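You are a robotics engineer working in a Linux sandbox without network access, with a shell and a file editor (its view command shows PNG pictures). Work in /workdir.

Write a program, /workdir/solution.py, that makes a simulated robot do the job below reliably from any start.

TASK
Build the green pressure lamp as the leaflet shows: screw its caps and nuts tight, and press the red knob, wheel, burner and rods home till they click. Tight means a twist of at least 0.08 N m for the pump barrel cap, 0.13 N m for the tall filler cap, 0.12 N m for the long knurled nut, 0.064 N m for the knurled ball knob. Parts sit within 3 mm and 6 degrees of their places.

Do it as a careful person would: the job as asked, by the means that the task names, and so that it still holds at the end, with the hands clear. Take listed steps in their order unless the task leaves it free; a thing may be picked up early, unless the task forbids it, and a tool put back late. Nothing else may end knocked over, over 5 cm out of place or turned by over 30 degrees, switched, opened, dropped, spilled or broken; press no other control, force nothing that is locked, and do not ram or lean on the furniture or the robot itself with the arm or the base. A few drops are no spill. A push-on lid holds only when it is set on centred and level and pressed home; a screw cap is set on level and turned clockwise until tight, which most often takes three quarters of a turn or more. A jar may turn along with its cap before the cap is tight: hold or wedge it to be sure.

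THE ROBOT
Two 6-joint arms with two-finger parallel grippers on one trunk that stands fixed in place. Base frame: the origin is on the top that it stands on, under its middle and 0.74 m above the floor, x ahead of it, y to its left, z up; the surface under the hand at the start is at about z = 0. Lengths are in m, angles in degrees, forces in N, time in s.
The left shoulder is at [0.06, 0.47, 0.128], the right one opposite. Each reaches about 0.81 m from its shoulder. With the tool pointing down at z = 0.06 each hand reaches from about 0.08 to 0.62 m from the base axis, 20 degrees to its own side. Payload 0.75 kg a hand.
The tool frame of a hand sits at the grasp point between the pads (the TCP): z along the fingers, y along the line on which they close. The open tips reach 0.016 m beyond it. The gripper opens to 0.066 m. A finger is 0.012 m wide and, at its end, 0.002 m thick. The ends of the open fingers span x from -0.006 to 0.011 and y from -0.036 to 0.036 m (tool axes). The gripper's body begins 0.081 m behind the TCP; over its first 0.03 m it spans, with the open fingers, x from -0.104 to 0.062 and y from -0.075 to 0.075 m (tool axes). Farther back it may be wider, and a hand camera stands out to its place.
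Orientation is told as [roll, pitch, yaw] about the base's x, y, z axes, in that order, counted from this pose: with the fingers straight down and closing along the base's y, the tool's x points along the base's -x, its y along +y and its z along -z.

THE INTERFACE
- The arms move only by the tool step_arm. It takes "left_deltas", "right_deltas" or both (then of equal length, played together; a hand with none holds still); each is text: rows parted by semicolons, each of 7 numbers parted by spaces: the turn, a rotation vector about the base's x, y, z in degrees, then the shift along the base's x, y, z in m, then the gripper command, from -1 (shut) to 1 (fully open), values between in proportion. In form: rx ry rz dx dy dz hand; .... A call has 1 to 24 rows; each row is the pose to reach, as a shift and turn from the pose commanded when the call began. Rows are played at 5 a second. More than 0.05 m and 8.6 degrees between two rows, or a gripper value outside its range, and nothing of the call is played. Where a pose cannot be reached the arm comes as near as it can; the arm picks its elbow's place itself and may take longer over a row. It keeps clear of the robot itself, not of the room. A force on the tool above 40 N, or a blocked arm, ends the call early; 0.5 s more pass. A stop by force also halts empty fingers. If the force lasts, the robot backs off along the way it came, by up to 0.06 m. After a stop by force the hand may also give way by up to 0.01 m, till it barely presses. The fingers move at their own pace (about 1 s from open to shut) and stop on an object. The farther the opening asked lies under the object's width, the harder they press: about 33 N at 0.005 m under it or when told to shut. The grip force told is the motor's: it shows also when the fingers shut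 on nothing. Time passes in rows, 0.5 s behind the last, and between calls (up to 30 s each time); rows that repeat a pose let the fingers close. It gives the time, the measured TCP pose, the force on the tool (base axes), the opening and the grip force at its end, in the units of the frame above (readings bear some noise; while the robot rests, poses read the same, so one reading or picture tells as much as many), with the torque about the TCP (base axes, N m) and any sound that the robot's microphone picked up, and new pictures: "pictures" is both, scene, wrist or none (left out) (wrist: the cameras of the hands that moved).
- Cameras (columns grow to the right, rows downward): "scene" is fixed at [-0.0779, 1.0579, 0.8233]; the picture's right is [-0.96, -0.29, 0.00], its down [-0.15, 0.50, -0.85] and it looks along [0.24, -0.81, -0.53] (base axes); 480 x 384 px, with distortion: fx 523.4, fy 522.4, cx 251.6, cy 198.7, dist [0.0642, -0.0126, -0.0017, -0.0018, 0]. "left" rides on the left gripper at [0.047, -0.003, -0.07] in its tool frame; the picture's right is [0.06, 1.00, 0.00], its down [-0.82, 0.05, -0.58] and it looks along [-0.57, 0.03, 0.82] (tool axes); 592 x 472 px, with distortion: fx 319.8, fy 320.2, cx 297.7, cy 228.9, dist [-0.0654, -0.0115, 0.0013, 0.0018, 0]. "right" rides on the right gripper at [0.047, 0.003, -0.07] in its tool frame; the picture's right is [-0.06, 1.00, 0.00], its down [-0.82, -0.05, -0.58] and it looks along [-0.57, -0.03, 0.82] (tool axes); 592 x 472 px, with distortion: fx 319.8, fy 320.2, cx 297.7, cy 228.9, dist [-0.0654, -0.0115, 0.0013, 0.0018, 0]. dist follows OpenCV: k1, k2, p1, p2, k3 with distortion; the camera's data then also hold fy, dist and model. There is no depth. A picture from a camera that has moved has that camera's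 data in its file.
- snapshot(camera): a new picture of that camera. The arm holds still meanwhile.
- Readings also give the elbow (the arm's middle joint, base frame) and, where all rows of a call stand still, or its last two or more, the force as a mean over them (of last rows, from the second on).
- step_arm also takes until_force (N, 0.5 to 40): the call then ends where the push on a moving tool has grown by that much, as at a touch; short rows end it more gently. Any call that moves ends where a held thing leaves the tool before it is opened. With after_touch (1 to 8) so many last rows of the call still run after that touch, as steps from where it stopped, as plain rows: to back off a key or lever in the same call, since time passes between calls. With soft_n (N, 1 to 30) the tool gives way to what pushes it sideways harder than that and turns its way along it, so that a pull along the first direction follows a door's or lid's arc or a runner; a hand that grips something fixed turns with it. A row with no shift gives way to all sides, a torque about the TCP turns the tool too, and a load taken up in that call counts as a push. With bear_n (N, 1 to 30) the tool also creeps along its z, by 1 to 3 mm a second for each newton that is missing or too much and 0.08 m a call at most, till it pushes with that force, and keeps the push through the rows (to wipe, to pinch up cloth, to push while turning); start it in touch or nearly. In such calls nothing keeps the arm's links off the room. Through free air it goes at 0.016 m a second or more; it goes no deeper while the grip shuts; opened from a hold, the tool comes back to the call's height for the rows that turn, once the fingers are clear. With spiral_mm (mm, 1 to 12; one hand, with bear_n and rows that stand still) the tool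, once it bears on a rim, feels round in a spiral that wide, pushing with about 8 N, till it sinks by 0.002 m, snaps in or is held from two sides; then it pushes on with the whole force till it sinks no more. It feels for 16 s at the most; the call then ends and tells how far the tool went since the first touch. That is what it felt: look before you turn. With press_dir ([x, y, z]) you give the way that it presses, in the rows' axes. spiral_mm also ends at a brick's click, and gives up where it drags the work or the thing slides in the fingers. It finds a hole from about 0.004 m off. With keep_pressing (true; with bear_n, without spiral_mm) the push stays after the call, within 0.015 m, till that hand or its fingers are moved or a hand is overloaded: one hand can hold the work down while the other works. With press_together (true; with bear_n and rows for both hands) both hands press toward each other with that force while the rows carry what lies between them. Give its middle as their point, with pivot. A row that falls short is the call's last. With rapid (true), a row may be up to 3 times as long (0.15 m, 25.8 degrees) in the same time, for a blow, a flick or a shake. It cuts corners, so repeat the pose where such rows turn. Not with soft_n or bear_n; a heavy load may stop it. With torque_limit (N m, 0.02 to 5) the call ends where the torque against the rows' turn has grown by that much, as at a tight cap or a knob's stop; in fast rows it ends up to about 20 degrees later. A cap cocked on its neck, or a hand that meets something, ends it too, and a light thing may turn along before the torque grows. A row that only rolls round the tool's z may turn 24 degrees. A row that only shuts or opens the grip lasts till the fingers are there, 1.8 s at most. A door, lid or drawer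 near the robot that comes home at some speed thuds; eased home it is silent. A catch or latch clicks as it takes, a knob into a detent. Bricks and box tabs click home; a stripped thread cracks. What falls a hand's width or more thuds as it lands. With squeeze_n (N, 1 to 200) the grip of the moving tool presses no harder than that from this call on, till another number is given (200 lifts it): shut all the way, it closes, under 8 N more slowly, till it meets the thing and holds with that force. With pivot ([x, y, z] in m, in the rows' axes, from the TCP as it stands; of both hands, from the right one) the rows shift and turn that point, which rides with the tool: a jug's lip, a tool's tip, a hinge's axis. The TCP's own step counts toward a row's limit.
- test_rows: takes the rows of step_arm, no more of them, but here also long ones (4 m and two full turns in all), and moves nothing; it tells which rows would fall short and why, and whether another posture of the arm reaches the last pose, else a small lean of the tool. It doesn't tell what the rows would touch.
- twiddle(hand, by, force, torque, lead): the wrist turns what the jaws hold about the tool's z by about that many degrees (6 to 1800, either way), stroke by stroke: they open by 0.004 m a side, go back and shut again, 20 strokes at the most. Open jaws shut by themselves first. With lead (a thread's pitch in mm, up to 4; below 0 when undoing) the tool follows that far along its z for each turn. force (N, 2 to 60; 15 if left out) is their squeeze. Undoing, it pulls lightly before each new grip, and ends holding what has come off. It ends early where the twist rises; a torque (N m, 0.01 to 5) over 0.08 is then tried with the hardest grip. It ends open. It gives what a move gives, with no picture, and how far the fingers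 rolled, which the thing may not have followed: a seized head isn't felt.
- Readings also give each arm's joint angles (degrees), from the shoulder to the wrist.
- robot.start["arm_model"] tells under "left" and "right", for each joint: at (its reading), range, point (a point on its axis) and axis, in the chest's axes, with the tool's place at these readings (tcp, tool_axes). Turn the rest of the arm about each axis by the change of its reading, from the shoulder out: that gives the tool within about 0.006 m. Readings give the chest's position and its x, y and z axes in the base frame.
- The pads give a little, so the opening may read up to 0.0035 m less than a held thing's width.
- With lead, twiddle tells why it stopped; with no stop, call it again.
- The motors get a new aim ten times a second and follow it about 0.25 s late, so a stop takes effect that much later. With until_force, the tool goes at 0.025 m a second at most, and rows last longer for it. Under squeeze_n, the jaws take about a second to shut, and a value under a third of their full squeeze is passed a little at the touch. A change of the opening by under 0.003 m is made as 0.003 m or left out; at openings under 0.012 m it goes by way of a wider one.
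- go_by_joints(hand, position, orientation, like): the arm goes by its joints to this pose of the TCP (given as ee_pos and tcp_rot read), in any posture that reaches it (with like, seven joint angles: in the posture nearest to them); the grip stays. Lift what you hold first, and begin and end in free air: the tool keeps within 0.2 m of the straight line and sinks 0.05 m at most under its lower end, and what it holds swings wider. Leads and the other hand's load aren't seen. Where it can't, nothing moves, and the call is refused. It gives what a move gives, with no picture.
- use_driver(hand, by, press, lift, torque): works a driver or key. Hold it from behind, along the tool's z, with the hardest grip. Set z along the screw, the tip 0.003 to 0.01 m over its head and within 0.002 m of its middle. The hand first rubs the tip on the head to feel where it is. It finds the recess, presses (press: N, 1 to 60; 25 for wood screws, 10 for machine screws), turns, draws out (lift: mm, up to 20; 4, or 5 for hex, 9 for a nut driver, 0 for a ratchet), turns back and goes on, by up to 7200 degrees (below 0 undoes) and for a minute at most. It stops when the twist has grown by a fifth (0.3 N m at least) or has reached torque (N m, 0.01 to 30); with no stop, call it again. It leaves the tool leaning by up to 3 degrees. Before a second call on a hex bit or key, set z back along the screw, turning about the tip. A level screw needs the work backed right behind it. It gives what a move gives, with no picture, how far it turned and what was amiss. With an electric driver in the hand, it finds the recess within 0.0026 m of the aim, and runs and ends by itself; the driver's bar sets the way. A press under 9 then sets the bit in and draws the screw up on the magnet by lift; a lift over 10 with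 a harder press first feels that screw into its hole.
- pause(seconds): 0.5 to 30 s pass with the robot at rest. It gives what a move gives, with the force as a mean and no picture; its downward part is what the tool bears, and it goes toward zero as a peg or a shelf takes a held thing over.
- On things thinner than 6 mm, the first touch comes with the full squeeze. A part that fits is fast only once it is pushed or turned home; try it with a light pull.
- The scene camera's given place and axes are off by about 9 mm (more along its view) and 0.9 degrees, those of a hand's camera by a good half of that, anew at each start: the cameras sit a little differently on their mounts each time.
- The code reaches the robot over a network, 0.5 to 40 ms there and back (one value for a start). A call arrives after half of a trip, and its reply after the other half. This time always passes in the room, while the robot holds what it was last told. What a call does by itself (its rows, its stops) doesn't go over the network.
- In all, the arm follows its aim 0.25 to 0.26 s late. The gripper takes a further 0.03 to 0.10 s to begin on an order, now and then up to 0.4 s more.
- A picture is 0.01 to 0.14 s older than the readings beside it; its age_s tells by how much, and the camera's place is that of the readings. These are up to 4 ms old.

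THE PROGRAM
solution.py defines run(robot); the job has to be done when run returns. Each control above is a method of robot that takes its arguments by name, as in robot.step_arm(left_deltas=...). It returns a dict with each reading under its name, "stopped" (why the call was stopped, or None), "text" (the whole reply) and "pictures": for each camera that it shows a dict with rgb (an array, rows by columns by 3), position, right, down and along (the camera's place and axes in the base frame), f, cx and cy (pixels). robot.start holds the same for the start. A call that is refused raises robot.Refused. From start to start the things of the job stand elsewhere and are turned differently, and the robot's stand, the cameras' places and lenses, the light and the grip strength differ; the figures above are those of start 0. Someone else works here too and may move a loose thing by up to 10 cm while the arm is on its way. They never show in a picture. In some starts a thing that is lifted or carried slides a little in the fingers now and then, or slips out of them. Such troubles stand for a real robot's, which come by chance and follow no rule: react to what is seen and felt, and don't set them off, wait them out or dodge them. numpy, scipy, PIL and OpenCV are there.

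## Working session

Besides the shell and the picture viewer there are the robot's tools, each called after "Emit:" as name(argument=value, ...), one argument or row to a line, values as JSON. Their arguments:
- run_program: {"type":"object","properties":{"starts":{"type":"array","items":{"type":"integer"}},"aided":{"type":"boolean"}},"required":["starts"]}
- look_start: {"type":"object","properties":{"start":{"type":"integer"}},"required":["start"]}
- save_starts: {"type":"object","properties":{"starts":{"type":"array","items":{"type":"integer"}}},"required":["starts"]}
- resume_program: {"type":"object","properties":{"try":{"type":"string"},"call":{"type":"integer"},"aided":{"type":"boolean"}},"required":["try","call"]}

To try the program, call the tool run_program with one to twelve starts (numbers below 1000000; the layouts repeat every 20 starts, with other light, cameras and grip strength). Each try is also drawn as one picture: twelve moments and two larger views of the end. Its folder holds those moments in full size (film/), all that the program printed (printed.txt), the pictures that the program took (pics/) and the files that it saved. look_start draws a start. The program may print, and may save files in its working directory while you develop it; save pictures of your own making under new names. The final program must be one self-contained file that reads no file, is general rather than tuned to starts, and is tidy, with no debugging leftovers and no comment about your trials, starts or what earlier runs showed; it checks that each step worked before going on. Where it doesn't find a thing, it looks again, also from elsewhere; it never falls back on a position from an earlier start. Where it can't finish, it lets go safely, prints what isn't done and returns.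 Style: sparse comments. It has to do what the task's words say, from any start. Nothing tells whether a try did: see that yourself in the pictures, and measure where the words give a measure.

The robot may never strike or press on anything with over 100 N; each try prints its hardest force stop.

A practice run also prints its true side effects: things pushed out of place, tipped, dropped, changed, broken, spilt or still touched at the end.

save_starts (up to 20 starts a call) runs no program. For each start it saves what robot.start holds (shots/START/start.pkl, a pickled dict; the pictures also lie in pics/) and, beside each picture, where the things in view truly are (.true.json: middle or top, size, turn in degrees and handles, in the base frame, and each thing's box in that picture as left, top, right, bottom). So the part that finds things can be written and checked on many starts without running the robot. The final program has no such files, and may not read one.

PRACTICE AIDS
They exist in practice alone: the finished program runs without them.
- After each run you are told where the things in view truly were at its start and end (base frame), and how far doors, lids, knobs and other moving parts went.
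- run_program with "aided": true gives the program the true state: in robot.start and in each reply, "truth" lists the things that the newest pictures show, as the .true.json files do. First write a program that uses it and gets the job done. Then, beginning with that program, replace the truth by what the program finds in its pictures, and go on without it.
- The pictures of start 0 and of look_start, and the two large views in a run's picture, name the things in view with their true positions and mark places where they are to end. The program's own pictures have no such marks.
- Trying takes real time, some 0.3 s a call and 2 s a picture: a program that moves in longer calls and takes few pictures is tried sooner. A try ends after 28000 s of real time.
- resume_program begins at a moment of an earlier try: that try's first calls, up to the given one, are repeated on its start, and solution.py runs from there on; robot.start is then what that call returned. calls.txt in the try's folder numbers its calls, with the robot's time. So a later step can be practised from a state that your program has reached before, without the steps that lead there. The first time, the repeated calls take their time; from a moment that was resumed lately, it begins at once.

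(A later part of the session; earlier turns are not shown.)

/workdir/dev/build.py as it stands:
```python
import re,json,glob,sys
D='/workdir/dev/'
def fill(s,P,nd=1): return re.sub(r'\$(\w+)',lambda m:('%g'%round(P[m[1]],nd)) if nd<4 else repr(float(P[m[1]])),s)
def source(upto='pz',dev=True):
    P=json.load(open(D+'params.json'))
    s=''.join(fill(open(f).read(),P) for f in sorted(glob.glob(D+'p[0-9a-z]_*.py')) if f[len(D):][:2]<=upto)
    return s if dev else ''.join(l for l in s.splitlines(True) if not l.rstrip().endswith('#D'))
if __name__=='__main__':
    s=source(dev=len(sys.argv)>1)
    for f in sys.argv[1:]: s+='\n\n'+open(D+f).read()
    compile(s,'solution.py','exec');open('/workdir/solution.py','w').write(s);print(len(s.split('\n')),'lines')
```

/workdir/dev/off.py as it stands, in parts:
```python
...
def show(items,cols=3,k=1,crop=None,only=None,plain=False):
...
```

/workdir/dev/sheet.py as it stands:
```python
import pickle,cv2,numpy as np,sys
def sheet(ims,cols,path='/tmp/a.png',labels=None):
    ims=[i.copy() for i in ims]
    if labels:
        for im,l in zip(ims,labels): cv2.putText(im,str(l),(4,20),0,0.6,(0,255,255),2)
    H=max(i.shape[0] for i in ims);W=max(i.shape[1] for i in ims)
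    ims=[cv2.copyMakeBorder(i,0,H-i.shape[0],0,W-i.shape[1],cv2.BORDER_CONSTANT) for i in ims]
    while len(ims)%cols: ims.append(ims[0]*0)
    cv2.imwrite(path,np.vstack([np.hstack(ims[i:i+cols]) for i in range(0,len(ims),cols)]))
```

Emit:
run_program(
  starts=[20,21,22,23,27,28,24,25,26],
)

```text
start 20: the program ran to its end; ended at 90 s after 73 calls; force stops 0; side effects: gl plunger is still touched; picture: runs/011_start20/film.png
truly, at the start (base frame, m): leather-cupped plunger middle [0.3, -0.345, 0.045], turned -90.0 degrees; fuel strainer middle [0.265, -0.359, 0.023], turned 176.0 degrees; perforated collar middle [0.229, 0.117, 0.035], turned 16.0 degrees; burner plate middle [0.42, 0.145, 0.029], turned -90.0 degrees; brass heat baffle middle [0.255, 0.232, 0.027], turned -90.0 degrees; straight generator middle [0.3, -0.285, 0.057], turned -90.0 degrees; clean glass globe middle [0.43, -0.2, 0.062], turned -90.0 degrees; frame top ring middle [0.42, 0.3, 0.027], turned -90.0 degrees; green enamel hood middle [0.471, -0.37, 0.039], turned 122.0 degrees; pump barrel cap middle [0.263, -0.3, 0.019], turned 107.0 degrees; red pump knob middle [0.356, -0.407, 0.02], turned 177.0 degrees; tall filler cap middle [0.207, -0.263, 0.023], turned -112.0 degrees; black valve handwheel middle [0.225, -0.415, 0.019], turned -90.0 degrees; long knurled nut middle [0.154, -0.115, 0.011], turned -84.0 degrees; twin-mantle burner middle [0.324, -0.168, 0.032], turned -130.0 degrees; frame rod middle [0.215, 0.31, 0.059], turned -90.0 degrees
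truly, at the end (base frame, m): leather-cupped plunger middle [0.31, -0.089, 0.073], turned 150.0 degrees; fuel strainer middle [0.265, -0.359, 0.023], turned 176.0 degrees; perforated collar middle [0.229, 0.117, 0.035], turned 16.0 degrees; burner plate middle [0.42, 0.145, 0.029], turned -90.0 degrees; brass heat baffle middle [0.255, 0.232, 0.027], turned -90.0 degrees; straight generator middle [0.3, -0.285, 0.057], turned -90.0 degrees; clean glass globe middle [0.43, -0.2, 0.062], turned -90.0 degrees; frame top ring middle [0.42, 0.3, 0.027], turned -90.0 degrees; green enamel hood middle [0.471, -0.37, 0.039], turned 122.0 degrees; pump barrel cap middle [0.263, -0.3, 0.019], turned 107.0 degrees; red pump knob middle [0.356, -0.407, 0.02], turned 177.0 degrees; tall filler cap middle [0.207, -0.263, 0.023], turned -112.0 degrees; black valve handwheel middle [0.225, -0.415, 0.019], turned -90.0 degrees; long knurled nut middle [0.154, -0.115, 0.011], turned -84.0 degrees; twin-mantle burner middle [0.324, -0.168, 0.032], turned -130.0 degrees; frame rod middle [0.314, 0.355, 0.059], turned -90.0 degrees

start 21: the program ran to its end; ended at 219 s after 207 calls; force stops 0; side effects: none; picture: runs/011_start21/film.png
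truly, at the start (base frame, m): leather-cupped plunger middle [0.35, -0.345, 0.045], turned -90.0 degrees; fuel strainer middle [0.35, -0.405, 0.025], turned -90.0 degrees; perforated collar middle [0.305, 0.125, 0.035], turned -90.0 degrees; burner plate middle [0.47, 0.145, 0.029], turned -90.0 degrees; brass heat baffle middle [0.305, 0.232, 0.027], turned -90.0 degrees; straight generator middle [0.35, -0.285, 0.057], turned -90.0 degrees; clean glass globe middle [0.473, -0.206, 0.062], turned -166.0 degrees; frame top ring middle [0.47, 0.3, 0.027], turned -90.0 degrees; green enamel hood middle [0.471, -0.414, 0.039], turned 93.0 degrees; pump barrel cap middle [0.275, -0.313, 0.019], turned -90.0 degrees; red pump knob middle [0.421, -0.319, 0.02], turned 91.0 degrees; tall filler cap middle [0.275, -0.262, 0.023], turned -90.0 degrees; black valve handwheel middle [0.275, -0.415, 0.019], turned -90.0 degrees; long knurled nut middle [0.179, -0.156, 0.01], turned 109.0 degrees; twin-mantle burner middle [0.342, -0.2, 0.094], turned -90.0 degrees; frame rod middle [0.265, 0.31, 0.059], turned -90.0 degrees
truly, at the end (base frame, m): leather-cupped plunger middle [0.35, -0.345, 0.045], turned -90.0 degrees; perforated collar middle [0.305, 0.125, 0.035], turned -90.0 degrees; burner plate middle [0.47, 0.145, 0.029], turned -90.0 degrees; brass heat baffle middle [0.305, 0.232, 0.027], turned -90.0 degrees; straight generator middle [0.35, -0.285, 0.057], turned -90.0 degrees; clean glass globe middle [0.473, -0.206, 0.062], turned -166.0 degrees; frame top ring middle [0.47, 0.3, 0.027], turned -90.0 degrees; green enamel hood middle [0.471, -0.414, 0.039], turned 93.0 degrees; pump barrel cap middle [0.275, -0.313, 0.019], turned -90.0 degrees; red pump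 knob middle [0.421, -0.319, 0.02], turned 91.0 degrees; tall filler cap middle [0.361, 0.03, 0.095], turned -46.0 degrees; black valve handwheel middle [0.275, -0.415, 0.019], turned -90.0 degrees; long knurled nut middle [0.179, -0.156, 0.01], turned 109.0 degrees; twin-mantle burner middle [0.342, -0.2, 0.094], turned -90.0 degrees; frame rod middle [0.265, 0.31, 0.059], turned -90.0 degrees; frame rod middle [0.298, 0.355, 0.059], turned -90.0 degrees

start 22: the program ran to its end; ended at 240 s after 226 calls; force stops 0; side effects: gl filler cap is still touched; picture: runs/011_start22/film.png
truly, at the start (base frame, m): leather-cupped plunger middle [0.35, -0.345, 0.045], turned -90.0 degrees; fuel strainer middle [0.372, -0.381, 0.023], turned 123.0 degrees; perforated collar middle [0.305, 0.125, 0.035], turned -90.0 degrees; burner plate middle [0.47, 0.145, 0.029], turned -90.0 degrees; brass heat baffle middle [0.305, 0.232, 0.027], turned -90.0 degrees; straight generator middle [0.35, -0.285, 0.057], turned -90.0 degrees; clean glass globe middle [0.48, -0.2, 0.062], turned -90.0 degrees; frame top ring middle [0.47, 0.3, 0.027], turned -90.0 degrees; green enamel hood middle [0.52, -0.361, 0.039], turned -82.0 degrees; pump barrel cap middle [0.407, -0.287, 0.019], turned -81.0 degrees; red pump knob middle [0.275, -0.364, 0.02], turned -90.0 degrees; tall filler cap middle [0.289, -0.268, 0.023], turned -95.0 degrees; black valve handwheel middle [0.275, -0.415, 0.019], turned -90.0 degrees; long knurled nut middle [0.193, -0.188, 0.011], turned 12.0 degrees; twin-mantle burner middle [0.316, -0.148, 0.032], turned 87.0 degrees; frame rod middle [0.265, 0.31, 0.059], turned -90.0 degrees
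truly, at the end (base frame, m): leather-cupped plunger middle [0.35, -0.345, 0.045], turned -90.0 degrees; perforated collar middle [0.305, 0.125, 0.035], turned -90.0 degrees; burner plate middle [0.47, 0.145, 0.029], turned -90.0 degrees; brass heat baffle middle [0.305, 0.232, 0.027], turned -90.0 degrees; straight generator middle [0.35, -0.285, 0.057], turned -90.0 degrees; clean glass globe middle [0.48, -0.2, 0.062], turned -90.0 degrees; frame top ring middle [0.47, 0.3, 0.027], turned -90.0 degrees; green enamel hood middle [0.52, -0.361, 0.039], turned -82.0 degrees; pump barrel cap middle [0.407, -0.287, 0.019], turned -81.0 degrees; red pump knob middle [0.275, -0.364, 0.02], turned -90.0 degrees; tall filler cap middle [0.366, 0.032, 0.095], turned -88.0 degrees; black valve handwheel middle [0.303, -0.02, 0.095], turned -167.0 degrees; long knurled nut middle [0.193, -0.188, 0.011], turned 12.0 degrees; twin-mantle burner middle [0.316, -0.148, 0.032], turned 87.0 degrees; knurled ball knob middle [0.216, -0.313, 0.012], turned 112.0 degrees; green lamp fount middle [0.361, -0.026, 0.076], turned -95.0 degrees

start 23: the program ran to its end; ended at 259 s after 148 calls; force stops 0; side effects: none; picture: runs/011_start23/film.png
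truly, at the start (base frame, m): leather-cupped plunger middle [0.3, -0.345, 0.045], turned -90.0 degrees; fuel strainer middle [0.342, -0.364, 0.023], turned 93.0 degrees; perforated collar middle [0.227, 0.125, 0.035], turned 1.0 degrees; burner plate middle [0.42, 0.145, 0.029], turned -90.0 degrees; brass heat baffle middle [0.255, 0.232, 0.027], turned -90.0 degrees; straight generator middle [0.3, -0.285, 0.057], turned -90.0 degrees; clean glass globe middle [0.461, -0.076, 0.062], turned 14.0 degrees; frame top ring middle [0.42, 0.3, 0.027], turned -90.0 degrees; green enamel hood middle [0.459, -0.369, 0.039], turned 21.0 degrees; pump barrel cap middle [0.225, -0.313, 0.019], turned -90.0 degrees; red pump knob middle [0.225, -0.364, 0.02], turned -90.0 degrees; tall filler cap middle [0.225, -0.262, 0.023], turned -90.0 degrees; black valve handwheel middle [0.247, -0.415, 0.019], turned 28.0 degrees; long knurled nut middle [0.127, -0.26, 0.011], turned 41.0 degrees; twin-mantle burner middle [0.29, -0.165, 0.032], turned 67.0 degrees; frame rod middle [0.215, 0.31, 0.059], turned -90.0 degrees
truly, at the end (base frame, m): leather-cupped plunger middle [0.3, -0.345, 0.045], turned -90.0 degrees; perforated collar middle [0.227, 0.125, 0.035], turned 1.0 degrees; burner plate middle [0.42, 0.145, 0.029], turned -90.0 degrees; brass heat baffle middle [0.255, 0.232, 0.027], turned -90.0 degrees; straight generator middle [0.3, -0.285, 0.057], turned -90.0 degrees; clean glass globe middle [0.461, -0.076, 0.062], turned 14.0 degrees; frame top ring middle [0.42, 0.3, 0.027], turned -90.0 degrees; green enamel hood middle [0.459, -0.369, 0.039], turned 21.0 degrees; pump barrel cap middle [0.225, -0.313, 0.019], turned -90.0 degrees; red pump knob middle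 [0.225, -0.364, 0.02], turned -90.0 degrees; tall filler cap middle [0.312, 0.024, 0.096], turned 3.0 degrees; black valve handwheel middle [0.247, -0.415, 0.019], turned 28.0 degrees; long knurled nut middle [0.127, -0.26, 0.011], turned 41.0 degrees; twin-mantle burner middle [0.29, -0.165, 0.032], turned 67.0 degrees; frame rod middle [0.215, 0.31, 0.059], turned -90.0 degrees; frame rod middle [0.248, 0.355, 0.059], turned -90.0 degrees

start 27: the program ran to its end; ended at 85 s after 69 calls; force stops 0; side effects: gl plunger is still touched; picture: runs/011_start27/film.png
truly, at the start (base frame, m): leather-cupped plunger middle [0.3, -0.395, 0.045], turned -90.0 degrees; fuel strainer middle [0.268, -0.303, 0.023], turned 150.0 degrees; perforated collar middle [0.184, 0.071, 0.035], turned 162.0 degrees; burner plate middle [0.42, 0.095, 0.029], turned -90.0 degrees; brass heat baffle middle [0.255, 0.182, 0.027], turned -90.0 degrees; straight generator middle [0.3, -0.335, 0.057], turned -90.0 degrees; clean glass globe middle [0.456, -0.154, 0.062], turned 176.0 degrees; frame top ring middle [0.42, 0.25, 0.027], turned -90.0 degrees; green enamel hood middle [0.42, -0.405, 0.039], turned -90.0 degrees; pump barrel cap middle [0.257, -0.368, 0.019], turned -110.0 degrees; red pump knob middle [0.225, -0.414, 0.02], turned -90.0 degrees; tall filler cap middle [0.225, -0.312, 0.023], turned -90.0 degrees; black valve handwheel middle [0.225, -0.465, 0.019], turned -90.0 degrees; long knurled nut middle [0.123, -0.217, 0.011], turned 88.0 degrees; twin-mantle burner middle [0.3, -0.226, 0.033], turned 109.0 degrees; frame rod middle [0.215, 0.26, 0.059], turned -90.0 degrees
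truly, at the end (base frame, m): leather-cupped plunger middle [0.31, -0.138, 0.073], turned -105.0 degrees; fuel strainer middle [0.268, -0.303, 0.023], turned 150.0 degrees; perforated collar middle [0.184, 0.071, 0.035], turned 162.0 degrees; burner plate middle [0.42, 0.095, 0.029], turned -90.0 degrees; brass heat baffle middle [0.255, 0.182, 0.027], turned -90.0 degrees; straight generator middle [0.3, -0.335, 0.057], turned -90.0 degrees; clean glass globe middle [0.456, -0.154, 0.062], turned 176.0 degrees; frame top ring middle [0.42, 0.25, 0.027], turned -90.0 degrees; green enamel hood middle [0.42, -0.405, 0.039], turned -90.0 degrees; pump barrel cap middle [0.257, -0.368, 0.019], turned -110.0 degrees; red pump knob middle [0.225, -0.414, 0.02], turned -90.0 degrees; tall filler cap middle [0.225, -0.312, 0.023], turned -90.0 degrees; black valve handwheel middle [0.225, -0.465, 0.019], turned -90.0 degrees; long knurled nut middle [0.123, -0.217, 0.011], turned 88.0 degrees; twin-mantle burner middle [0.3, -0.226, 0.033], turned 109.0 degrees; frame rod middle [0.215, 0.26, 0.059], turned -90.0 degrees

start 28: the program ran to its end; ended at 119 s after 114 calls; force stops 0; side effects: gl plate is still touched; picture: runs/011_start28/film.png
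truly, at the start (base frame, m): leather-cupped plunger middle [0.3, -0.345, 0.045], turned -90.0 degrees; fuel strainer middle [0.275, -0.421, 0.023], turned 33.0 degrees; perforated collar middle [0.255, 0.125, 0.035], turned -90.0 degrees; burner plate middle [0.42, 0.145, 0.029], turned -90.0 degrees; brass heat baffle middle [0.255, 0.232, 0.027], turned -90.0 degrees; straight generator middle [0.3, -0.285, 0.057], turned -90.0 degrees; clean glass globe middle [0.412, -0.188, 0.062], turned 102.0 degrees; frame top ring middle [0.42, 0.3, 0.027], turned -90.0 degrees; green enamel hood middle [0.445, -0.379, 0.039], turned -155.0 degrees; pump barrel cap middle [0.264, -0.362, 0.019], turned 2.0 degrees; red pump knob middle [0.244, -0.313, 0.02], turned 135.0 degrees; tall filler cap middle [0.225, -0.262, 0.023], turned -90.0 degrees; black valve handwheel middle [0.225, -0.415, 0.019], turned -90.0 degrees; long knurled nut middle [0.196, -0.208, 0.022], turned -170.0 degrees; twin-mantle burner middle [0.292, -0.2, 0.094], turned -90.0 degrees; frame rod middle [0.215, 0.31, 0.059], turned -90.0 degrees
truly, at the end (base frame, m): perforated collar middle [0.31, -0.029, 0.099], turned -17.0 degrees; burner plate middle [0.422, 0.152, 0.035], turned -87.0 degrees; brass heat baffle middle [0.255, 0.232, 0.027], turned -90.0 degrees; clean glass globe middle [0.412, -0.188, 0.062], turned 102.0 degrees; frame top ring middle [0.42, 0.3, 0.027], turned -90.0 degrees; green enamel hood middle [0.445, -0.379, 0.039], turned -155.0 degrees; pump barrel cap middle [0.264, -0.362, 0.019], turned 2.0 degrees; red pump knob middle [0.244, -0.313, 0.02], turned 135.0 degrees; tall filler cap middle [0.225, -0.262, 0.023], turned -90.0 degrees; black valve handwheel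 middle [0.225, -0.415, 0.019], turned -90.0 degrees; long knurled nut middle [0.196, -0.208, 0.022], turned -170.0 degrees; twin-mantle burner middle [0.292, -0.2, 0.094], turned -90.0 degrees; frame rod middle [0.248, 0.355, 0.059], turned -90.0 degrees; frame rod middle [0.281, 0.31, 0.059], turned -90.0 degrees; frame rod middle [0.314, 0.355, 0.059], turned -90.0 degrees; knurled ball knob middle [0.132, -0.268, 0.012], turned -13.0 degrees

start 24: the program ran to its end; ended at 238 s after 249 calls; force stops 0; side effects: none; picture: runs/011_start24/film.png
truly, at the start (base frame, m): leather-cupped plunger middle [0.35, -0.395, 0.045], turned -90.0 degrees; fuel strainer middle [0.382, -0.301, 0.023], turned 48.0 degrees; perforated collar middle [0.25, 0.07, 0.035], turned -153.0 degrees; burner plate middle [0.47, 0.095, 0.029], turned -90.0 degrees; brass heat baffle middle [0.305, 0.182, 0.027], turned -90.0 degrees; straight generator middle [0.35, -0.335, 0.057], turned -90.0 degrees; clean glass globe middle [0.48, -0.25, 0.062], turned -90.0 degrees; frame top ring middle [0.47, 0.25, 0.027], turned -90.0 degrees; green enamel hood middle [0.5, -0.405, 0.039], turned -94.0 degrees; pump barrel cap middle [0.275, -0.363, 0.019], turned -90.0 degrees; red pump knob middle [0.275, -0.414, 0.02], turned -90.0 degrees; tall filler cap middle [0.311, -0.308, 0.023], turned -176.0 degrees; black valve handwheel middle [0.275, -0.465, 0.019], turned -90.0 degrees; long knurled nut middle [0.241, -0.114, 0.022], turned 142.0 degrees; twin-mantle burner middle [0.359, -0.215, 0.034], turned 115.0 degrees; frame rod middle [0.265, 0.26, 0.059], turned -90.0 degrees
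truly, at the end (base frame, m): leather-cupped plunger middle [0.35, -0.395, 0.045], turned -90.0 degrees; fuel strainer middle [0.382, -0.301, 0.023], turned 48.0 degrees; perforated collar middle [0.36, -0.081, 0.099], turned -62.0 degrees; burner plate middle [0.361, -0.08, 0.128], turned -90.0 degrees; brass heat baffle middle [0.36, -0.079, 0.13], turned -90.0 degrees; straight generator middle [0.333, -0.08, 0.169], turned -166.0 degrees; clean glass globe middle [0.48, -0.25, 0.062], turned -90.0 degrees; frame top ring middle [0.47, 0.25, 0.027], turned -90.0 degrees; green enamel hood middle [0.5, -0.405, 0.039], turned -94.0 degrees; pump barrel cap middle [0.275, -0.363, 0.019], turned -90.0 degrees; red pump knob middle [0.275, -0.414, 0.02], turned -90.0 degrees; tall filler cap middle [0.311, -0.308, 0.023], turned -176.0 degrees; black valve handwheel middle [0.275, -0.465, 0.019], turned -90.0 degrees; long knurled nut middle [0.241, -0.114, 0.022], turned 142.0 degrees; twin-mantle burner middle [0.359, -0.215, 0.034], turned 115.0 degrees; frame rod middle [0.298, 0.305, 0.059], turned -90.0 degrees

start 25: the program ran to its end; ended at 221 s after 236 calls; force stops 0; side effects: none; picture: runs/011_start25/film.png
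truly, at the start (base frame, m): leather-cupped plunger middle [0.3, -0.345, 0.045], turned -90.0 degrees; fuel strainer middle [0.312, -0.43, 0.023], turned 78.0 degrees; perforated collar middle [0.255, 0.125, 0.035], turned -90.0 degrees; burner plate middle [0.42, 0.145, 0.029], turned -90.0 degrees; brass heat baffle middle [0.255, 0.232, 0.027], turned -90.0 degrees; straight generator middle [0.3, -0.285, 0.057], turned -90.0 degrees; clean glass globe middle [0.457, -0.1, 0.062], turned 99.0 degrees; frame top ring middle [0.42, 0.3, 0.027], turned -90.0 degrees; green enamel hood middle [0.461, -0.369, 0.039], turned 62.0 degrees; pump barrel cap middle [0.218, -0.362, 0.019], turned -145.0 degrees; red pump knob middle [0.266, -0.354, 0.02], turned -35.0 degrees; tall filler cap middle [0.225, -0.262, 0.023], turned -90.0 degrees; black valve handwheel middle [0.225, -0.415, 0.019], turned -90.0 degrees; long knurled nut middle [0.125, -0.139, 0.011], turned 122.0 degrees; twin-mantle burner middle [0.33, -0.164, 0.032], turned 54.0 degrees; frame rod middle [0.215, 0.31, 0.059], turned -90.0 degrees
truly, at the end (base frame, m): leather-cupped plunger middle [0.3, -0.345, 0.045], turned -90.0 degrees; fuel strainer middle [0.312, -0.43, 0.023], turned 78.0 degrees; perforated collar middle [0.311, -0.03, 0.099], turned -19.0 degrees; burner plate middle [0.31, -0.03, 0.128], turned -90.0 degrees; brass heat baffle middle [0.31, -0.03, 0.13], turned -89.0 degrees; straight generator middle [0.283, -0.03, 0.169], turned -134.0 degrees; clean glass globe middle [0.457, -0.1, 0.062], turned 99.0 degrees; frame top ring middle [0.42, 0.3, 0.027], turned -90.0 degrees; green enamel hood middle [0.461, -0.369, 0.039], turned 62.0 degrees; pump barrel cap middle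 [0.218, -0.362, 0.019], turned -145.0 degrees; red pump knob middle [0.266, -0.354, 0.02], turned -35.0 degrees; tall filler cap middle [0.225, -0.262, 0.023], turned -90.0 degrees; black valve handwheel middle [0.225, -0.415, 0.019], turned -90.0 degrees; long knurled nut middle [0.125, -0.139, 0.011], turned 122.0 degrees; twin-mantle burner middle [0.33, -0.164, 0.032], turned 54.0 degrees; frame rod middle [0.215, 0.31, 0.059], turned -90.0 degrees

start 26: the program ran to its end; ended at 171 s after 166 calls; force stops 0; side effects: none; picture: runs/011_start26/film.png
truly, at the start (base frame, m): leather-cupped plunger middle [0.35, -0.345, 0.045], turned -90.0 degrees; fuel strainer middle [0.316, -0.334, 0.023], turned -81.0 degrees; perforated collar middle [0.26, 0.127, 0.035], turned 24.0 degrees; burner plate middle [0.47, 0.145, 0.029], turned -90.0 degrees; brass heat baffle middle [0.305, 0.232, 0.027], turned -90.0 degrees; straight generator middle [0.35, -0.285, 0.057], turned -90.0 degrees; clean glass globe middle [0.504, -0.192, 0.062], turned 9.0 degrees; frame top ring middle [0.47, 0.3, 0.027], turned -90.0 degrees; green enamel hood middle [0.47, -0.355, 0.039], turned -90.0 degrees; pump barrel cap middle [0.275, -0.313, 0.019], turned -90.0 degrees; red pump knob middle [0.275, -0.364, 0.02], turned -90.0 degrees; tall filler cap middle [0.275, -0.262, 0.023], turned -90.0 degrees; black valve handwheel middle [0.286, -0.418, 0.019], turned -123.0 degrees; long knurled nut middle [0.176, -0.284, 0.011], turned -22.0 degrees; twin-mantle burner middle [0.31, -0.201, 0.032], turned -175.0 degrees; frame rod middle [0.265, 0.31, 0.059], turned -90.0 degrees
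truly, at the end (base frame, m): leather-cupped plunger middle [0.35, -0.345, 0.045], turned -90.0 degrees; fuel strainer middle [0.316, -0.334, 0.023], turned -81.0 degrees; perforated collar middle [0.36, -0.029, 0.099], turned 116.0 degrees; burner plate middle [0.36, -0.03, 0.128], turned -90.0 degrees; brass heat baffle middle [0.327, 0.192, 0.024], turned -98.0 degrees; straight generator middle [0.35, -0.285, 0.057], turned -90.0 degrees; clean glass globe middle [0.504, -0.192, 0.062], turned 9.0 degrees; frame top ring middle [0.47, 0.3, 0.027], turned -90.0 degrees; green enamel hood middle [0.47, -0.355, 0.039], turned -90.0 degrees; pump barrel cap middle [0.275, -0.313, 0.019], turned -90.0 degrees; red pump knob middle [0.275, -0.364, 0.02], turned -90.0 degrees; tall filler cap middle [0.275, -0.262, 0.023], turned -90.0 degrees; black valve handwheel middle [0.286, -0.418, 0.019], turned -123.0 degrees; long knurled nut middle [0.176, -0.284, 0.011], turned -22.0 degrees; twin-mantle burner middle [0.31, -0.201, 0.032], turned -175.0 degrees; frame rod middle [0.265, 0.31, 0.059], turned -90.0 degrees
```

```bash
cd /workdir/runs; for s in 20 27 28 26; do echo == $s; grep -v "  fit" 011_start$s/out.txt | tail -22 | cut -c1-210 | grep -v "^ *File\|^ *\^\|^    [a-z]\|^    ~"; done
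```

```text
== 20
73/90    observe plunger 0 (-0.0 -57.6 41.1|0.3 1.2 -120.3) local (1.9 -0.2 65.1|-127.0 126.5 -0.4)
73/90 Traceback (most recent call last):
         ~^^^^^
                    ~~~~~~~~^^^^^^^^^^^^^^^^
<run_path>.Trouble: the plunger is not to be seen in the hand

73/90 END wall 145 cpu 16
== 27
69/85    observe plunger 0 (0.8 -56.9 39.7|0.1 -0.1 -14.7) local (2.5 -0.2 66.6|22.9 178.0 0.5)
69/85 Traceback (most recent call last):
         ~^^^^^
                    ~~~~~~~~^^^^^^^^^^^^^^^^
<run_path>.Trouble: the plunger is not to be seen in the hand

69/85 END wall 137 cpu 15
== 28
114/119    gripped opening 2.0 [-1.   1.3  2.1]
114/119 Traceback (most recent call last):
         ~^^^^^
                    ~~~~~~~~^^^^^^^^^^^^^^^^
<run_path>.Trouble: the plate is not between the fingers

114/119 END wall 172 cpu 16
== 26
162/165      creep [-0.14  0.41  0.   -0.4   0.13  0.13] [ 0.    0.    0.06  0.08  0.   -0.3 ] [-1.  1.  1.  1. -1. -1.] [ 0.2 -0.5  3.5]
163/166    at grasp (-0.3 0.5 1.5|0.3 -0.1 0.2)
164/167    gripped opening 25.1 [ 0.8 -1.1  6.7]
166/171    >> step_arm stopped in row 6 (left hand): the held thing left the tool; the commanded pose is now the measured one stopped in row 6 (left hand): the held thing left the tool; the commanded pose is no
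166/171 Traceback (most recent call last):
         ~^^^^^
                    ~~~~~~~~^^^^^^^^^^^^^^^^
<run_path>.Trouble: the left arm was stopped on its way

166/171 END wall 245 cpu 17
```

```bash
cd /workdir/runs; grep -E "turn |stroke|twiddle|cap \(|>>|down" 011_start21/out.txt | cut -c1-170; for s in 22 23; do echo == $s;  grep -E " turn |stroke|twiddle|cap \(|>>|press |down|Trouble" 011_start$s/out.txt | grep -v "observe\|plan " | cut -c1-330; done
```

```text
28/35   plan strainer right cost 2.7 = 0.5 + 2.2 lean 20 turn 270>60 wall 0 [57.98 33.35 65.7   2.51 61.22 -1.45]
65/80    down (1.1 59.4 78.9|-0.2 -0.1 149.9) short 6.2 [-0.7 -1.7 12. ]
72/84   plan filler cap right cost 1.7 = 0.7 + 1.0 lean 20 turn 330>90 wall 0 [ 54.17  36.17  60.6   14.28  67.51 -38.06]
124/126    down (0.7 58.3 85.6|-0.4 -3.1 118.7) short 5.2 [7.4 8.  9.3]
131/129   stroke plan right cost 5.3 lean 10 turn 345 angle 75
145/140      turn True q6 -21.3 z 109.9 [ 8.3 14.5  3.2] Mz 0.07 Mtool -0.06 [ 0.12 -2.95  0.4  -0.18 -0.52  0.42] op 29.0 []
146/142      turn True q6 4.7 z 109.8 [ 8.  12.6  0.7] Mz 0.00 Mtool -0.01 [ 0.09 -2.52 -0.39 -0.14  0.21  0.5 ] op 29.0 []
147/144      turn True q6 30.6 z 109.5 [ -7.2 -13.3  -0.1] Mz 0.01 Mtool -0.01 [ 0.11 -0.69  0.   -0.06 -0.47  0.6 ] op 29.0 []
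150/146    stroke 0 (0.1 57.1 73.3|0.0 1.2 118.8)
156/154      turn True q6 -22.5 z 108.9 [ 8.8 14.2  1.9] Mz 0.10 Mtool -0.11 [ 0.12 -2.8   0.15 -0.18 -0.26  0.89] op 28.8 []
157/156      turn True q6 3.6 z 108.5 [ 8.4 14.3  2. ] Mz 0.06 Mtool -0.08 [ 0.06 -2.59 -0.29 -0.12  0.14  0.63] op 28.8 []
158/158      turn True q6 30.3 z 108.4 [-0.8 -1.8  7.8] Mz 0.01 Mtool -0.03 [ 0.12 -0.72  0.09  0.02 -0.62  0.37] op 28.8 []
161/160    stroke 1 (-0.2 57.3 73.0|-1.0 0.8 118.7)
167/169      turn True q6 -22.1 z 105.4 [5.2 8.9 1.6] Mz 0.05 Mtool -0.04 [ 0.05 -2.95  0.35 -0.04 -0.65  0.36] op 28.8 []
168/170      turn True q6 3.7 z 105.3 [ 7.9 13.   1. ] Mz 0.06 Mtool -0.07 [ 0.04 -2.46 -0.5  -0.06  0.29  0.59] op 28.6 []
169/172      turn True q6 29.8 z 105.2 [ -8.3 -14.   -0.8] Mz 0.05 Mtool -0.06 [ 0.2  -0.6  -0.14 -0.12 -0.23  0.49] op 28.6 []
172/175    stroke 2 (-0.3 57.6 72.4|-0.1 0.9 118.6)
178/183      turn True q6 -21.8 z 105.4 [ 8.  13.8  1.9] Mz 0.07 Mtool -0.10 [-0.02 -2.97  0.4   0.03 -0.44  0.4 ] op 28.8 []
179/184      turn True q6 4.3 z 105.4 [ 9.2 13.8  2.3] Mz 0.05 Mtool -0.07 [ 0.05 -2.79  0.17 -0.08 -0.31  0.41] op 28.8 []
180/186      turn True q6 30.5 z 105.2 [ -7.7 -12.1   0.1] Mz 0.03 Mtool -0.06 [ 0.09 -0.37 -0.6  -0.2   0.01  0.59] op 28.8 []
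183/189    stroke 3 (-0.7 58.0 72.3|0.0 0.6 118.7)
187/195      turn True q6 -22.6 z 107.1 [ 9.4 13.8  1.8] Mz 0.05 Mtool -0.07 [ 0.   -2.63 -0.22 -0.01  0.05  0.72] op 28.8 []
188/197      turn True q6 3.2 z 107.0 [ 8.2 12.4  2.9] Mz 0.07 Mtool -0.09 [ 0.09 -3.04  0.62 -0.19 -0.6   0.7 ] op 28.8 []
189/199      turn True q6 29.3 z 106.7 [ -7.1 -12.1   0.9] Mz 0.02 Mtool -0.04 [ 0.13 -0.62 -0.14 -0.17 -0.35  0.64] op 28.8 []
192/200    stroke 4 (-0.9 58.1 71.7|0.7 0.9 118.7)
198/209      turn True q6 -22.7 z 108.7 [ 8.2 12.5  2.9] Mz 0.04 Mtool -0.07 [ 0.02 -2.68 -0.09 -0.   -0.08  0.79] op 29.0 []
199/211      turn True q6 3.2 z 108.4 [ 6.3 11.4  0.2] Mz 0.05 Mtool -0.07 [ 0.01 -3.    0.52 -0.07 -0.64  0.66] op 29.0 []
200/212      turn True q6 29.6 z 108.3 [ -8.5 -12.4   0.2] Mz 0.02 Mtool -0.04 [ 0.11 -0.41 -0.51 -0.05 -0.06  0.54] op 29.0 []
203/214    stroke 5 (-0.9 58.1 71.5|1.0 0.3 118.7)
== 22
70/87    down (0.4 58.0 80.1|0.7 -1.9 14.4) short 7.4 [5.6 3.8 8.3]
115/127    down (-57.7 0.1 89.4|-1.7 -0.2 -74.5) short 4.7 [-2.3 -5.2  9.8]
118/128      press 3 (-57.3 0.9 89.1|-1.2 -0.3 -74.5) [-5.6 -7.8  7. ] [ 0.1   0.13  0.38 -0.47 -0.82 -0.04] []
119/129      press 6 (-57.4 0.9 88.7|-1.2 -0.6 -74.4) [-2.7 -4.1 12.6] [ 0.02  0.46  0.58 -0.61 -1.2  -0.04] []
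120/129      press 9 (-57.4 1.0 88.5|-1.1 -1.0 -74.2) [-1.7 -1.7 19.6] [-0.04  0.84  0.7  -0.78 -1.23 -0.02] []
121/130      press 12 (-57.3 1.0 88.1|-0.9 -1.7 -73.9) [-4.4 -4.9 20.4] [-0.16  1.19  0.82 -0.75 -1.3  -0.04] []
122/131    >> step_arm None heard: snap
122/131      press 15 (-57.2 0.8 87.3|-0.9 -2.0 -73.8) [-2.4 -2.9 26.5] [ 0.01  1.44  0.97 -1.34 -1.45 -0.04] ['heard: snap']
178/177    down (0.8 58.7 89.2|-0.4 1.0 -16.2) short 8.7 [ 4.   4.  13.9]
200/196    >> step_arm stopped in row 16 (right hand): the torque grew by the amount asked; the commanded pose is now the measured one stopped in row 16 (right hand): the torque grew by the amount asked; the commanded pose is now the measured one
200/196      turn False q6 23.0 z 108.6 [-0.5  0.4  7. ] Mz -0.08 Mtool 0.01 [-0.   -0.04  0.09 -0.   -0.09  0.03] op 29.6 ['heard: snap']
203/197    stroke 0 (1.1 59.9 74.2|-1.4 0.1 -16.5)
209/210      turn True q6 54.1 z 115.9 [ -5.7 -13.4  -7.7] Mz 0.08 Mtool -0.04 [ 0.05  0.57 -1.74  1.14  1.07 -0.28] op 29.9 ['heard: snap']
212/212    stroke 1 (1.1 59.9 74.2|-1.4 0.1 -16.5)
218/228      turn True q6 53.1 z 117.1 [ -5.5 -14.2  -7. ] Mz 0.08 Mtool 0.01 [ 0.02  0.3  -1.16  0.99  0.68 -0.12] op 29.6 ['heard: snap']
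221/229    stroke 2 (1.1 60.0 74.1|-1.4 0.2 -16.5)
    raise Trouble(f'the {step.name} is not between the fingers')
<run_path>.Trouble: the filler cap is not between the fingers
== 23
68/88    down (-0.1 57.4 79.0|-1.8 -0.8 -60.4) short 6.0 [ 3.5  6.6 15.8]
124/134    down (0.7 58.5 86.0|3.0 1.0 -60.0) short 5.4 [ 6.3 10.2 11.4]
143/179    >> twiddle the arm has no room for the strokes fingers rolled: 203.0|strokes: 5|stopped: the arm has no room for the strokes
143/179    twiddle [ 62.29  52.    31.15   2.27 101.67 174.23] 0.0302 [ -0.04  57.57 100.52]
144/179    cap (-0.0 57.3 73.4|-1.9 -1.5 -59.9)
145/227    >> twiddle the force on the tool changed by as much as was asked; the commanded pose is now the measured one stopped: the force on the tool changed by as much as was asked; the commanded pose is now the measured one|fingers rolled: 2.0|strokes: 2
145/227    twiddle [ 62.27  55.83  26.01   2.35 105.31 127.05] 0.0659 [-0.29 57.32 89.54]
146/227    cap (0.1 57.3 73.4|-1.7 -1.2 -59.9)
147/259    >> twiddle the force on the tool changed by as much as was asked; the commanded pose is now the measured one stopped: the force on the tool changed by as much as was asked; the commanded pose is now the measured one|fingers rolled: 0.0|strokes: 0
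147/259    twiddle [ 62.37  56.35  22.26   1.93 107.58  41.86] 0.066 [  0.76  58.54 103.24]
148/259    cap (-0.2 57.1 73.7|-1.3 -0.7 -59.9)
```

```bash
cd /workdir/runs; sed -n '/STEP filler/,$p' 011_start22/out.txt | awk -F'[/ ]' '$1>=160 && $1<=226' | cut -c1-175 | grep -v "^.*creep.*None" | head -90
```

```text
160/164      creep [ 0.7   0.23  0.05 -1.02  0.74  0.24] [ 0.    0.64 -1.2  -0.13  0.95  0.  ] [ 1.  1. -1. -1.  1.  1.] [ -6.9 -13.1  -4.4]
161/164    gate 0 (-1.2 57.7 99.6|1.0 -0.4 -15.7) off [-1.03 -0.02  0.66]
161/164      creep [ 1.03  0.02 -2.5  -0.95  0.7   0.  ] [ 0.    0.73 -0.9  -0.24  0.64  0.  ] [ 1.  1. -1. -1.  1.  1.] [ -7.7 -12.2  -4.5]
162/165      creep [-0.17 -0.68 -1.03 -0.22  0.5  -0.3 ] [ 0.    0.09  0.   -0.07  0.16  0.33] [ 1.  1. -1. -1.  1.  1.] [ -8.6 -13.2  -3.8]
163/166      creep [-1.02 -0.16 -0.75 -0.05  0.65  0.11] [0.08 0.07 0.   0.   0.17 0.  ] [ 1.  1. -1. -1.  1.  1.] [-3.1 -5.5 -0.6]
164/166      creep [ 0.54  0.45 -0.44  0.42  0.43 -0.  ] [ 0.    0.16 -0.21 -0.05  0.    0.  ] [ 1.  1. -1. -1.  1.  1.] [ -8.5 -13.5  -4.2]
165/167      creep [ 0.24 -0.44 -0.43  0.39  0.43 -0.02] [ 0.    0.03  0.   -0.11  0.06  0.  ] [ 1.  1. -1. -1.  1.  1.] [ -8.1 -13.2  -3.5]
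166/168      creep [ 0.15 -0.82 -0.43  0.38  0.44 -0.03] [ 0.    0.03  0.   -0.14  0.16  0.  ] [ 1.  1. -1. -1.  1.  1.] [-2.3 -3.6 -0.3]
167/169      creep [-0.01 -0.72 -0.34  0.46  0.57 -0.08] [ 0.    0.    0.   -0.1   0.16  0.16] [ 1.  1. -1. -1.  1.  1.] [-3.6 -5.4 -0.6]
168/170    gate 1 (0.3 58.6 94.0|-0.4 -0.5 -15.7) off [0.   0.72 2.15]
168/170      creep [-0.   -0.72 -2.5   0.47  0.56 -0.  ] [ 0.    0.23  0.   -0.1   0.12  0.  ] [ 1.  1. -1. -1.  1.  1.] [1.1 1.8 2.1]
169/170      creep [-0.46  1.09 -2.5   1.17  0.48 -0.05] [-0.21  0.39 -0.25  0.82  0.    0.  ] [ 1.  1. -1. -1.  1.  1.] [ -6.8 -10.   -2.4]
170/171      creep [-0.29  0.95 -0.83  0.89 -0.33  0.2 ] [ 0.    0.2  -0.22  0.2   0.    0.  ] [-1.  1. -1.  1.  1.  1.] [ -8.3 -13.7  -2.5]
171/172      creep [-0.36  0.63 -0.71  0.85 -0.37  0.29] [ 0.    0.13 -0.12  0.17  0.    0.  ] [-1.  1. -1.  1.  1.  1.] [ -8.7 -14.7  -1.7]
172/173      creep [-0.38  0.52 -0.72  0.85 -0.37  0.29] [ 0.    0.11 -0.09  0.15  0.    0.  ] [-1.  1. -1.  1.  1.  1.] [ -8.3 -14.2  -0.5]
173/173      creep [-0.35  0.24 -0.71  0.75 -0.5   0.29] [ 0.    0.07 -0.02  0.11  0.    0.  ] [-1.  1. -1.  1.  1.  1.] [ -8.9 -15.3  -2.2]
174/174      creep [-0.4   0.15 -2.51  0.69 -0.58 -0.  ] [ 0.    0.25 -0.03  0.1   0.    0.  ] [-1.  1. -1.  1.  1.  1.] [ -5.3 -10.   -0.1]
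175/175      creep [-0.37  0.05 -2.5   0.66 -0.61 -0.  ] [0.   0.23 0.   0.08 0.   0.  ] [-1.  1. -1.  1.  1.  1.] [-0.2 -1.6  6.4]
176/176      creep [-0.35 -0.2  -2.5   0.48 -0.85  0.07] [0.   0.23 0.   0.04 0.04 0.  ] [-1.  1. -1.  1.  1.  1.] [-0.9 -3.7  5.4]
177/176      creep [-0.45 -0.36 -2.5   0.36 -0.93  0.13] [0.   0.23 0.   0.04 0.09 0.  ] [-1.  1. -1.  1.  1.  1.] [-1.1 -5.8  6.9]
178/177    down (0.8 58.7 89.2|-0.4 1.0 -16.2) short 8.7 [ 4.   4.  13.9]
179/177   fit l 179 21 0.44 828 cam 0.0 
179/177   fit l 179 ['finger', 'finger'] 0.28 229 cam 0.0 
179/177   fit l 179 ['filler cap'] 0.15 46 cam 0.0 
179/177   fit l 179 ['filler cap'] 0.61 47 cam 0.0 filler cap 3.7
180/177   fit r 180 21 0.47 755 cam 0.2 
180/177   fit r 180 ['filler cap'] 0.57 96 cam 0.0 filler cap 1.5
180/177    observe filler cap 2 (0.7 60.6 87.6|-7.1 4.5 -16.8) local (7.6 0.1 21.7|118.0 -115.9 -18.4)
184/180   fit l 184 21 0.45 859 cam 0.1 
184/180   fit l 184 ['filler cap'] 0.36 67 cam 0.0 
184/180   fit l 184 ['filler cap'] 0.47 67 cam 0.0 filler cap 2.0
185/180   fit r 185 21 0.54 827 cam 0.5 
185/180   fit r 185 ['filler cap'] 0.47 107 cam 0.1 
185/180    observe filler cap 2 (1.3 60.1 86.1|-1.9 -0.5 -16.7) local (1.1 60.3 73.9|-1.9 -0.7 -16.5)
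185/180 CHECKPOINT filler cap
185/180   stroke plan right cost 4.8 lean 20 turn 135 angle 105
187/183   fit r 187 22 0.51 1160 cam 0.4 
187/183   fit r 187 ['filler cap'] 0.45 105 cam 0.0 
187/183   fit r 187 ['filler cap'] 0.45 105 cam 0.0 
189/184   fit r 189 22 0.45 1050 cam 0.6 
189/184   fit r 189 ['filler cap'] 0.44 123 cam 0.0 
189/184      creep [ 1.27 -0.39 -5.27  0.03  0.08 -0.6 ] [-0.12  0.    0.99  0.   -0.94  0.  ] [-1. -1.  1.  1. -1. -1.] [10.5 14.8  3.2]
190/185      creep [ 0.24  0.99 -0.17  0.03 -0.3  -0.19] [ 0.    0.    0.07  0.12 -0.32  0.  ] [-1. -1.  1.  1. -1. -1.] [ 9.9 13.3  2.3]
191/186      creep [ 0.24  0.99 -3.76  0.03 -0.29 -0.19] [ 0.    0.    0.74  0.12 -0.91  0.  ] [-1. -1.  1.  1. -1. -1.] [-1.  -1.  -2.5]
192/187      creep [-1.33 -0.83 -2.5  -0.38 -0.02  0.21] [ 0.    0.    0.45  0.15  0.   -0.25] [-1. -1.  1.  1. -1. -1.] [10.4 13.6  3. ]
193/187      creep [ 0.56  0.02 -2.5  -0.3  -0.41  0.22] [-0.04  0.    0.47  0.   -0.51 -0.39] [-1. -1.  1.  1. -1. -1.] [10.1 13.9  2.3]
194/188      creep [ 0.38  0.36 -2.19 -0.38 -0.45  0.19] [ 0.    0.    0.42  0.   -0.53 -0.32] [-1. -1.  1.  1. -1. -1.] [10.7 14.   1.8]
195/189      creep [-0.05  0.22 -2.46 -0.62 -0.26 -0.41] [ 0.    0.    0.48  0.05 -0.48  0.  ] [-1. -1.  1.  1. -1. -1.] [4.8 5.3 0.6]
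196/190      creep [-1.15 -0.16 -2.47 -0.75 -0.01 -0.31] [ 0.    0.    0.5   0.23 -0.23  0.  ] [-1. -1.  1.  1. -1. -1.] [7.  8.4 1.7]
197/190      creep [-1.34 -0.74 -2.26 -0.9  -0.08  0.03] [0.   0.   0.42 0.16 0.   0.  ] [-1. -1.  1.  1. -1. -1.] [4.2 6.8 1.7]
199/192    gripped opening 29.6 [0.2 2.  0.3]
200/196    >> step_arm stopped in row 16 (right hand): the torque grew by the amount asked; the commanded pose is now the measured one stopped in row 16 (right hand): the torq
200/196      turn False q6 23.0 z 108.6 [-0.5  0.4  7. ] Mz -0.08 Mtool 0.01 [-0.   -0.04  0.09 -0.   -0.09  0.03] op 29.6 ['heard: snap']
203/197   fit l 203 22 0.39 871 cam 0.0 
203/197   fit l 203 22 0.39 871 cam 0.0 
203/197   fit l 203 22 0.39 871 cam 0.0 
203/197   fit l 203 22 0.37 871 cam 0.0 
203/197   fit l 203 22 0.37 871 cam 0.0 
203/197   fit l 203 22 0.37 871 cam 0.0 
203/197   fit l 203 ['filler cap'] 0.19 56 cam 0.0 
203/197    stroke 0 (1.1 59.9 74.2|-1.4 0.1 -16.5)
204/201      creep [ -1.    -7.75 -12.69  -2.14  -2.05  -0.42] [ 0.51  0.8   0.   -2.72  1.67  0.45] [-1.  1. -1.  1.  1. -1.] [-12.5 -12.1  -2.8]
205/203      creep [-3.43  1.76 -4.08  1.29 -1.31 -0.58] [ 0.48  0.34  0.   -0.33  0.    0.28] [ 1.  1. -1. -1.  1.  1.] [ -8.2 -10.1  -2.7]
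206/204      creep [-1.23  0.62 -0.2   1.93 -1.39 -0.55] [0.13 0.   0.   0.   0.   0.  ] [ 1.  1. -1. -1.  1.  1.] [ -9.1 -12.2  -3.1]
208/206    gripped opening 30.3 [ 7.3  6.7 11.4]
209/210      turn True q6 54.1 z 115.9 [ -5.7 -13.4  -7.7] Mz 0.08 Mtool -0.04 [ 0.05  0.57 -1.74  1.14  1.07 -0.28] op 29.9 ['heard: snap']
212/212   fit l 212 22 0.38 835 cam 0.0 
212/212   fit l 212 22 0.38 835 cam 0.0 
212/212   fit l 212 22 0.39 835 cam 0.0 
212/212   fit l 212 22 0.37 835 cam 0.0 
212/212   fit l 212 22 0.37 835 cam 0.0 
212/212   fit l 212 22 0.37 835 cam 0.0 
212/212   fit l 212 ['filler cap'] 0.26 44 cam 0.0 
212/212    stroke 1 (1.1 59.9 74.2|-1.4 0.1 -16.5)
213/217      creep [ -1.31  -7.3  -20.46  -1.81  -4.18  -0.05] [ 0.97  0.    2.69 -4.   -0.33 -0.91] [-1.  1. -1.  1.  1. -1.] [-10.  -12.3  -2.9]
214/219      creep [ -1.77  -4.04 -12.94   0.1   -2.16  -1.1 ] [ 0.42  0.    1.99 -1.58 -0.46  0.  ] [ 1.  1.  1. -1. -1. -1.] [11.1 13.8 14.5]
215/220      creep [ 0.4   4.89  8.96  3.73 -1.98 -1.58] [ 0.26 -1.82  1.78  0.   -2.45  0.  ] [ 1.  1.  1. -1. -1. -1.] [5.3 7.2 7.2]
217/223    gripped opening 29.9 [11.3 14.3  2.5]
218/228      turn True q6 53.1 z 117.1 [ -5.5 -14.2  -7. ] Mz 0.08 Mtool 0.01 [ 0.02  0.3  -1.16  0.99  0.68 -0.12] op 29.6 ['heard: snap']
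221/229   fit l 221 22 0.43 848 cam 0.1 
221/229   fit l 221 ['filler cap'] 0.28 48 cam 0.0 
221/229    stroke 2 (1.1 60.0 74.1|-1.4 0.2 -16.5)
222/233      creep [  2.17  -4.42 -23.83  -1.65  -3.81   0.12] [ 0.79  0.    3.5  -3.7  -2.2  -1.28] [-1.  1. -1.  1.  1. -1.] [-11.4 -12.1  -3.9]
223/236      creep [ -0.26  -2.81 -13.99  -0.37  -1.    -1.57] [ 0.21  0.    2.33 -1.06 -1.3   0.64] [ 1.  1.  1. -1. -1. -1.] [ 7.4 10.1 16.2]
224/237      creep [  0.25  -2.48 -13.74  -0.66  -0.24  -0.69] [ 0.    0.    2.41 -0.49 -1.55  0.  ] [ 1.  1.  1. -1. -1.  1.] [ 8.9 13.7 20.5]
226/240    gripped opening 0.0 [ 4.6  2.4 22.8]
226/240 Traceback (most recent call last):
226/240 END wall 377 cpu 19
```

```bash
cd /workdir/dev; grep -E "fit|observe|gate" ../runs/011_start22/out.txt | awk -F'[/ ]' '$1>=138 && $1<=165' | cut -c1-140; cat > v4.py <<'E'
from off import *
show([('011_start22',[179,180,184,185,203,212])],3,1)
E
OMP_NUM_THREADS=1 python v4.py
```

```text
147/157   fit l 147 21 0.49 905 cam 0.2 
147/157   fit l 147 ['finger', 'finger'] 0.44 217 cam 0.0 
147/157   fit l 147 ['filler cap'] 0.56 48 cam 0.0 filler cap 1.3
148/157   fit r 148 21 0.54 815 cam 0.6 
148/157   fit r 148 ['filler cap'] 0.51 95 cam 0.1 filler cap 1.5
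148/157    observe filler cap 2 (0.5 56.8 115.0|2.9 -1.0 -14.9) local (7.3 -0.1 22.0|118.6 -118.8 -17.7)
151/158   fit l 151 21 0.48 898 cam 0.0 
151/158   fit l 151 ['finger', 'finger'] 0.38 221 cam 0.0 
151/158   fit l 151 ['filler cap'] 0.49 49 cam 0.0 
152/158   fit r 152 21 0.54 779 cam 0.2 
152/158   fit r 152 ['filler cap'] 0.41 96 cam 0.0 
152/158   fit r 152 ['filler cap'] 0.52 96 cam 0.0 filler cap 0.5
152/158    observe filler cap 2 (-0.1 57.4 108.5|-3.7 1.4 -15.1) local (7.7 -0.1 21.8|116.7 -116.4 -20.2)
156/161   fit l 156 21 0.48 871 cam 0.0 
156/161   fit l 156 ['finger', 'finger'] 0.40 212 cam 0.0 
156/161   fit l 156 ['filler cap'] 0.44 49 cam 0.0 
156/161   fit l 156 ['filler cap'] 0.51 46 cam 0.0 filler cap 1.4
157/161   fit r 157 21 0.55 762 cam 0.3 
157/161   fit r 157 ['filler cap'] 0.34 98 cam 0.0 
157/161   fit r 157 ['filler cap'] 0.38 97 cam 0.0 
157/161   fit r 157 ['filler cap'] 0.48 101 cam 0.0 filler cap 3.8
157/161    observe filler cap 2 (0.5 55.2 105.5|8.0 -2.6 -15.5) local (8.8 -0.4 19.6|122.2 -121.9 -14.0)
161/164    gate 0 (-1.2 57.7 99.6|1.0 -0.4 -15.7) off [-1.03 -0.02  0.66]
```

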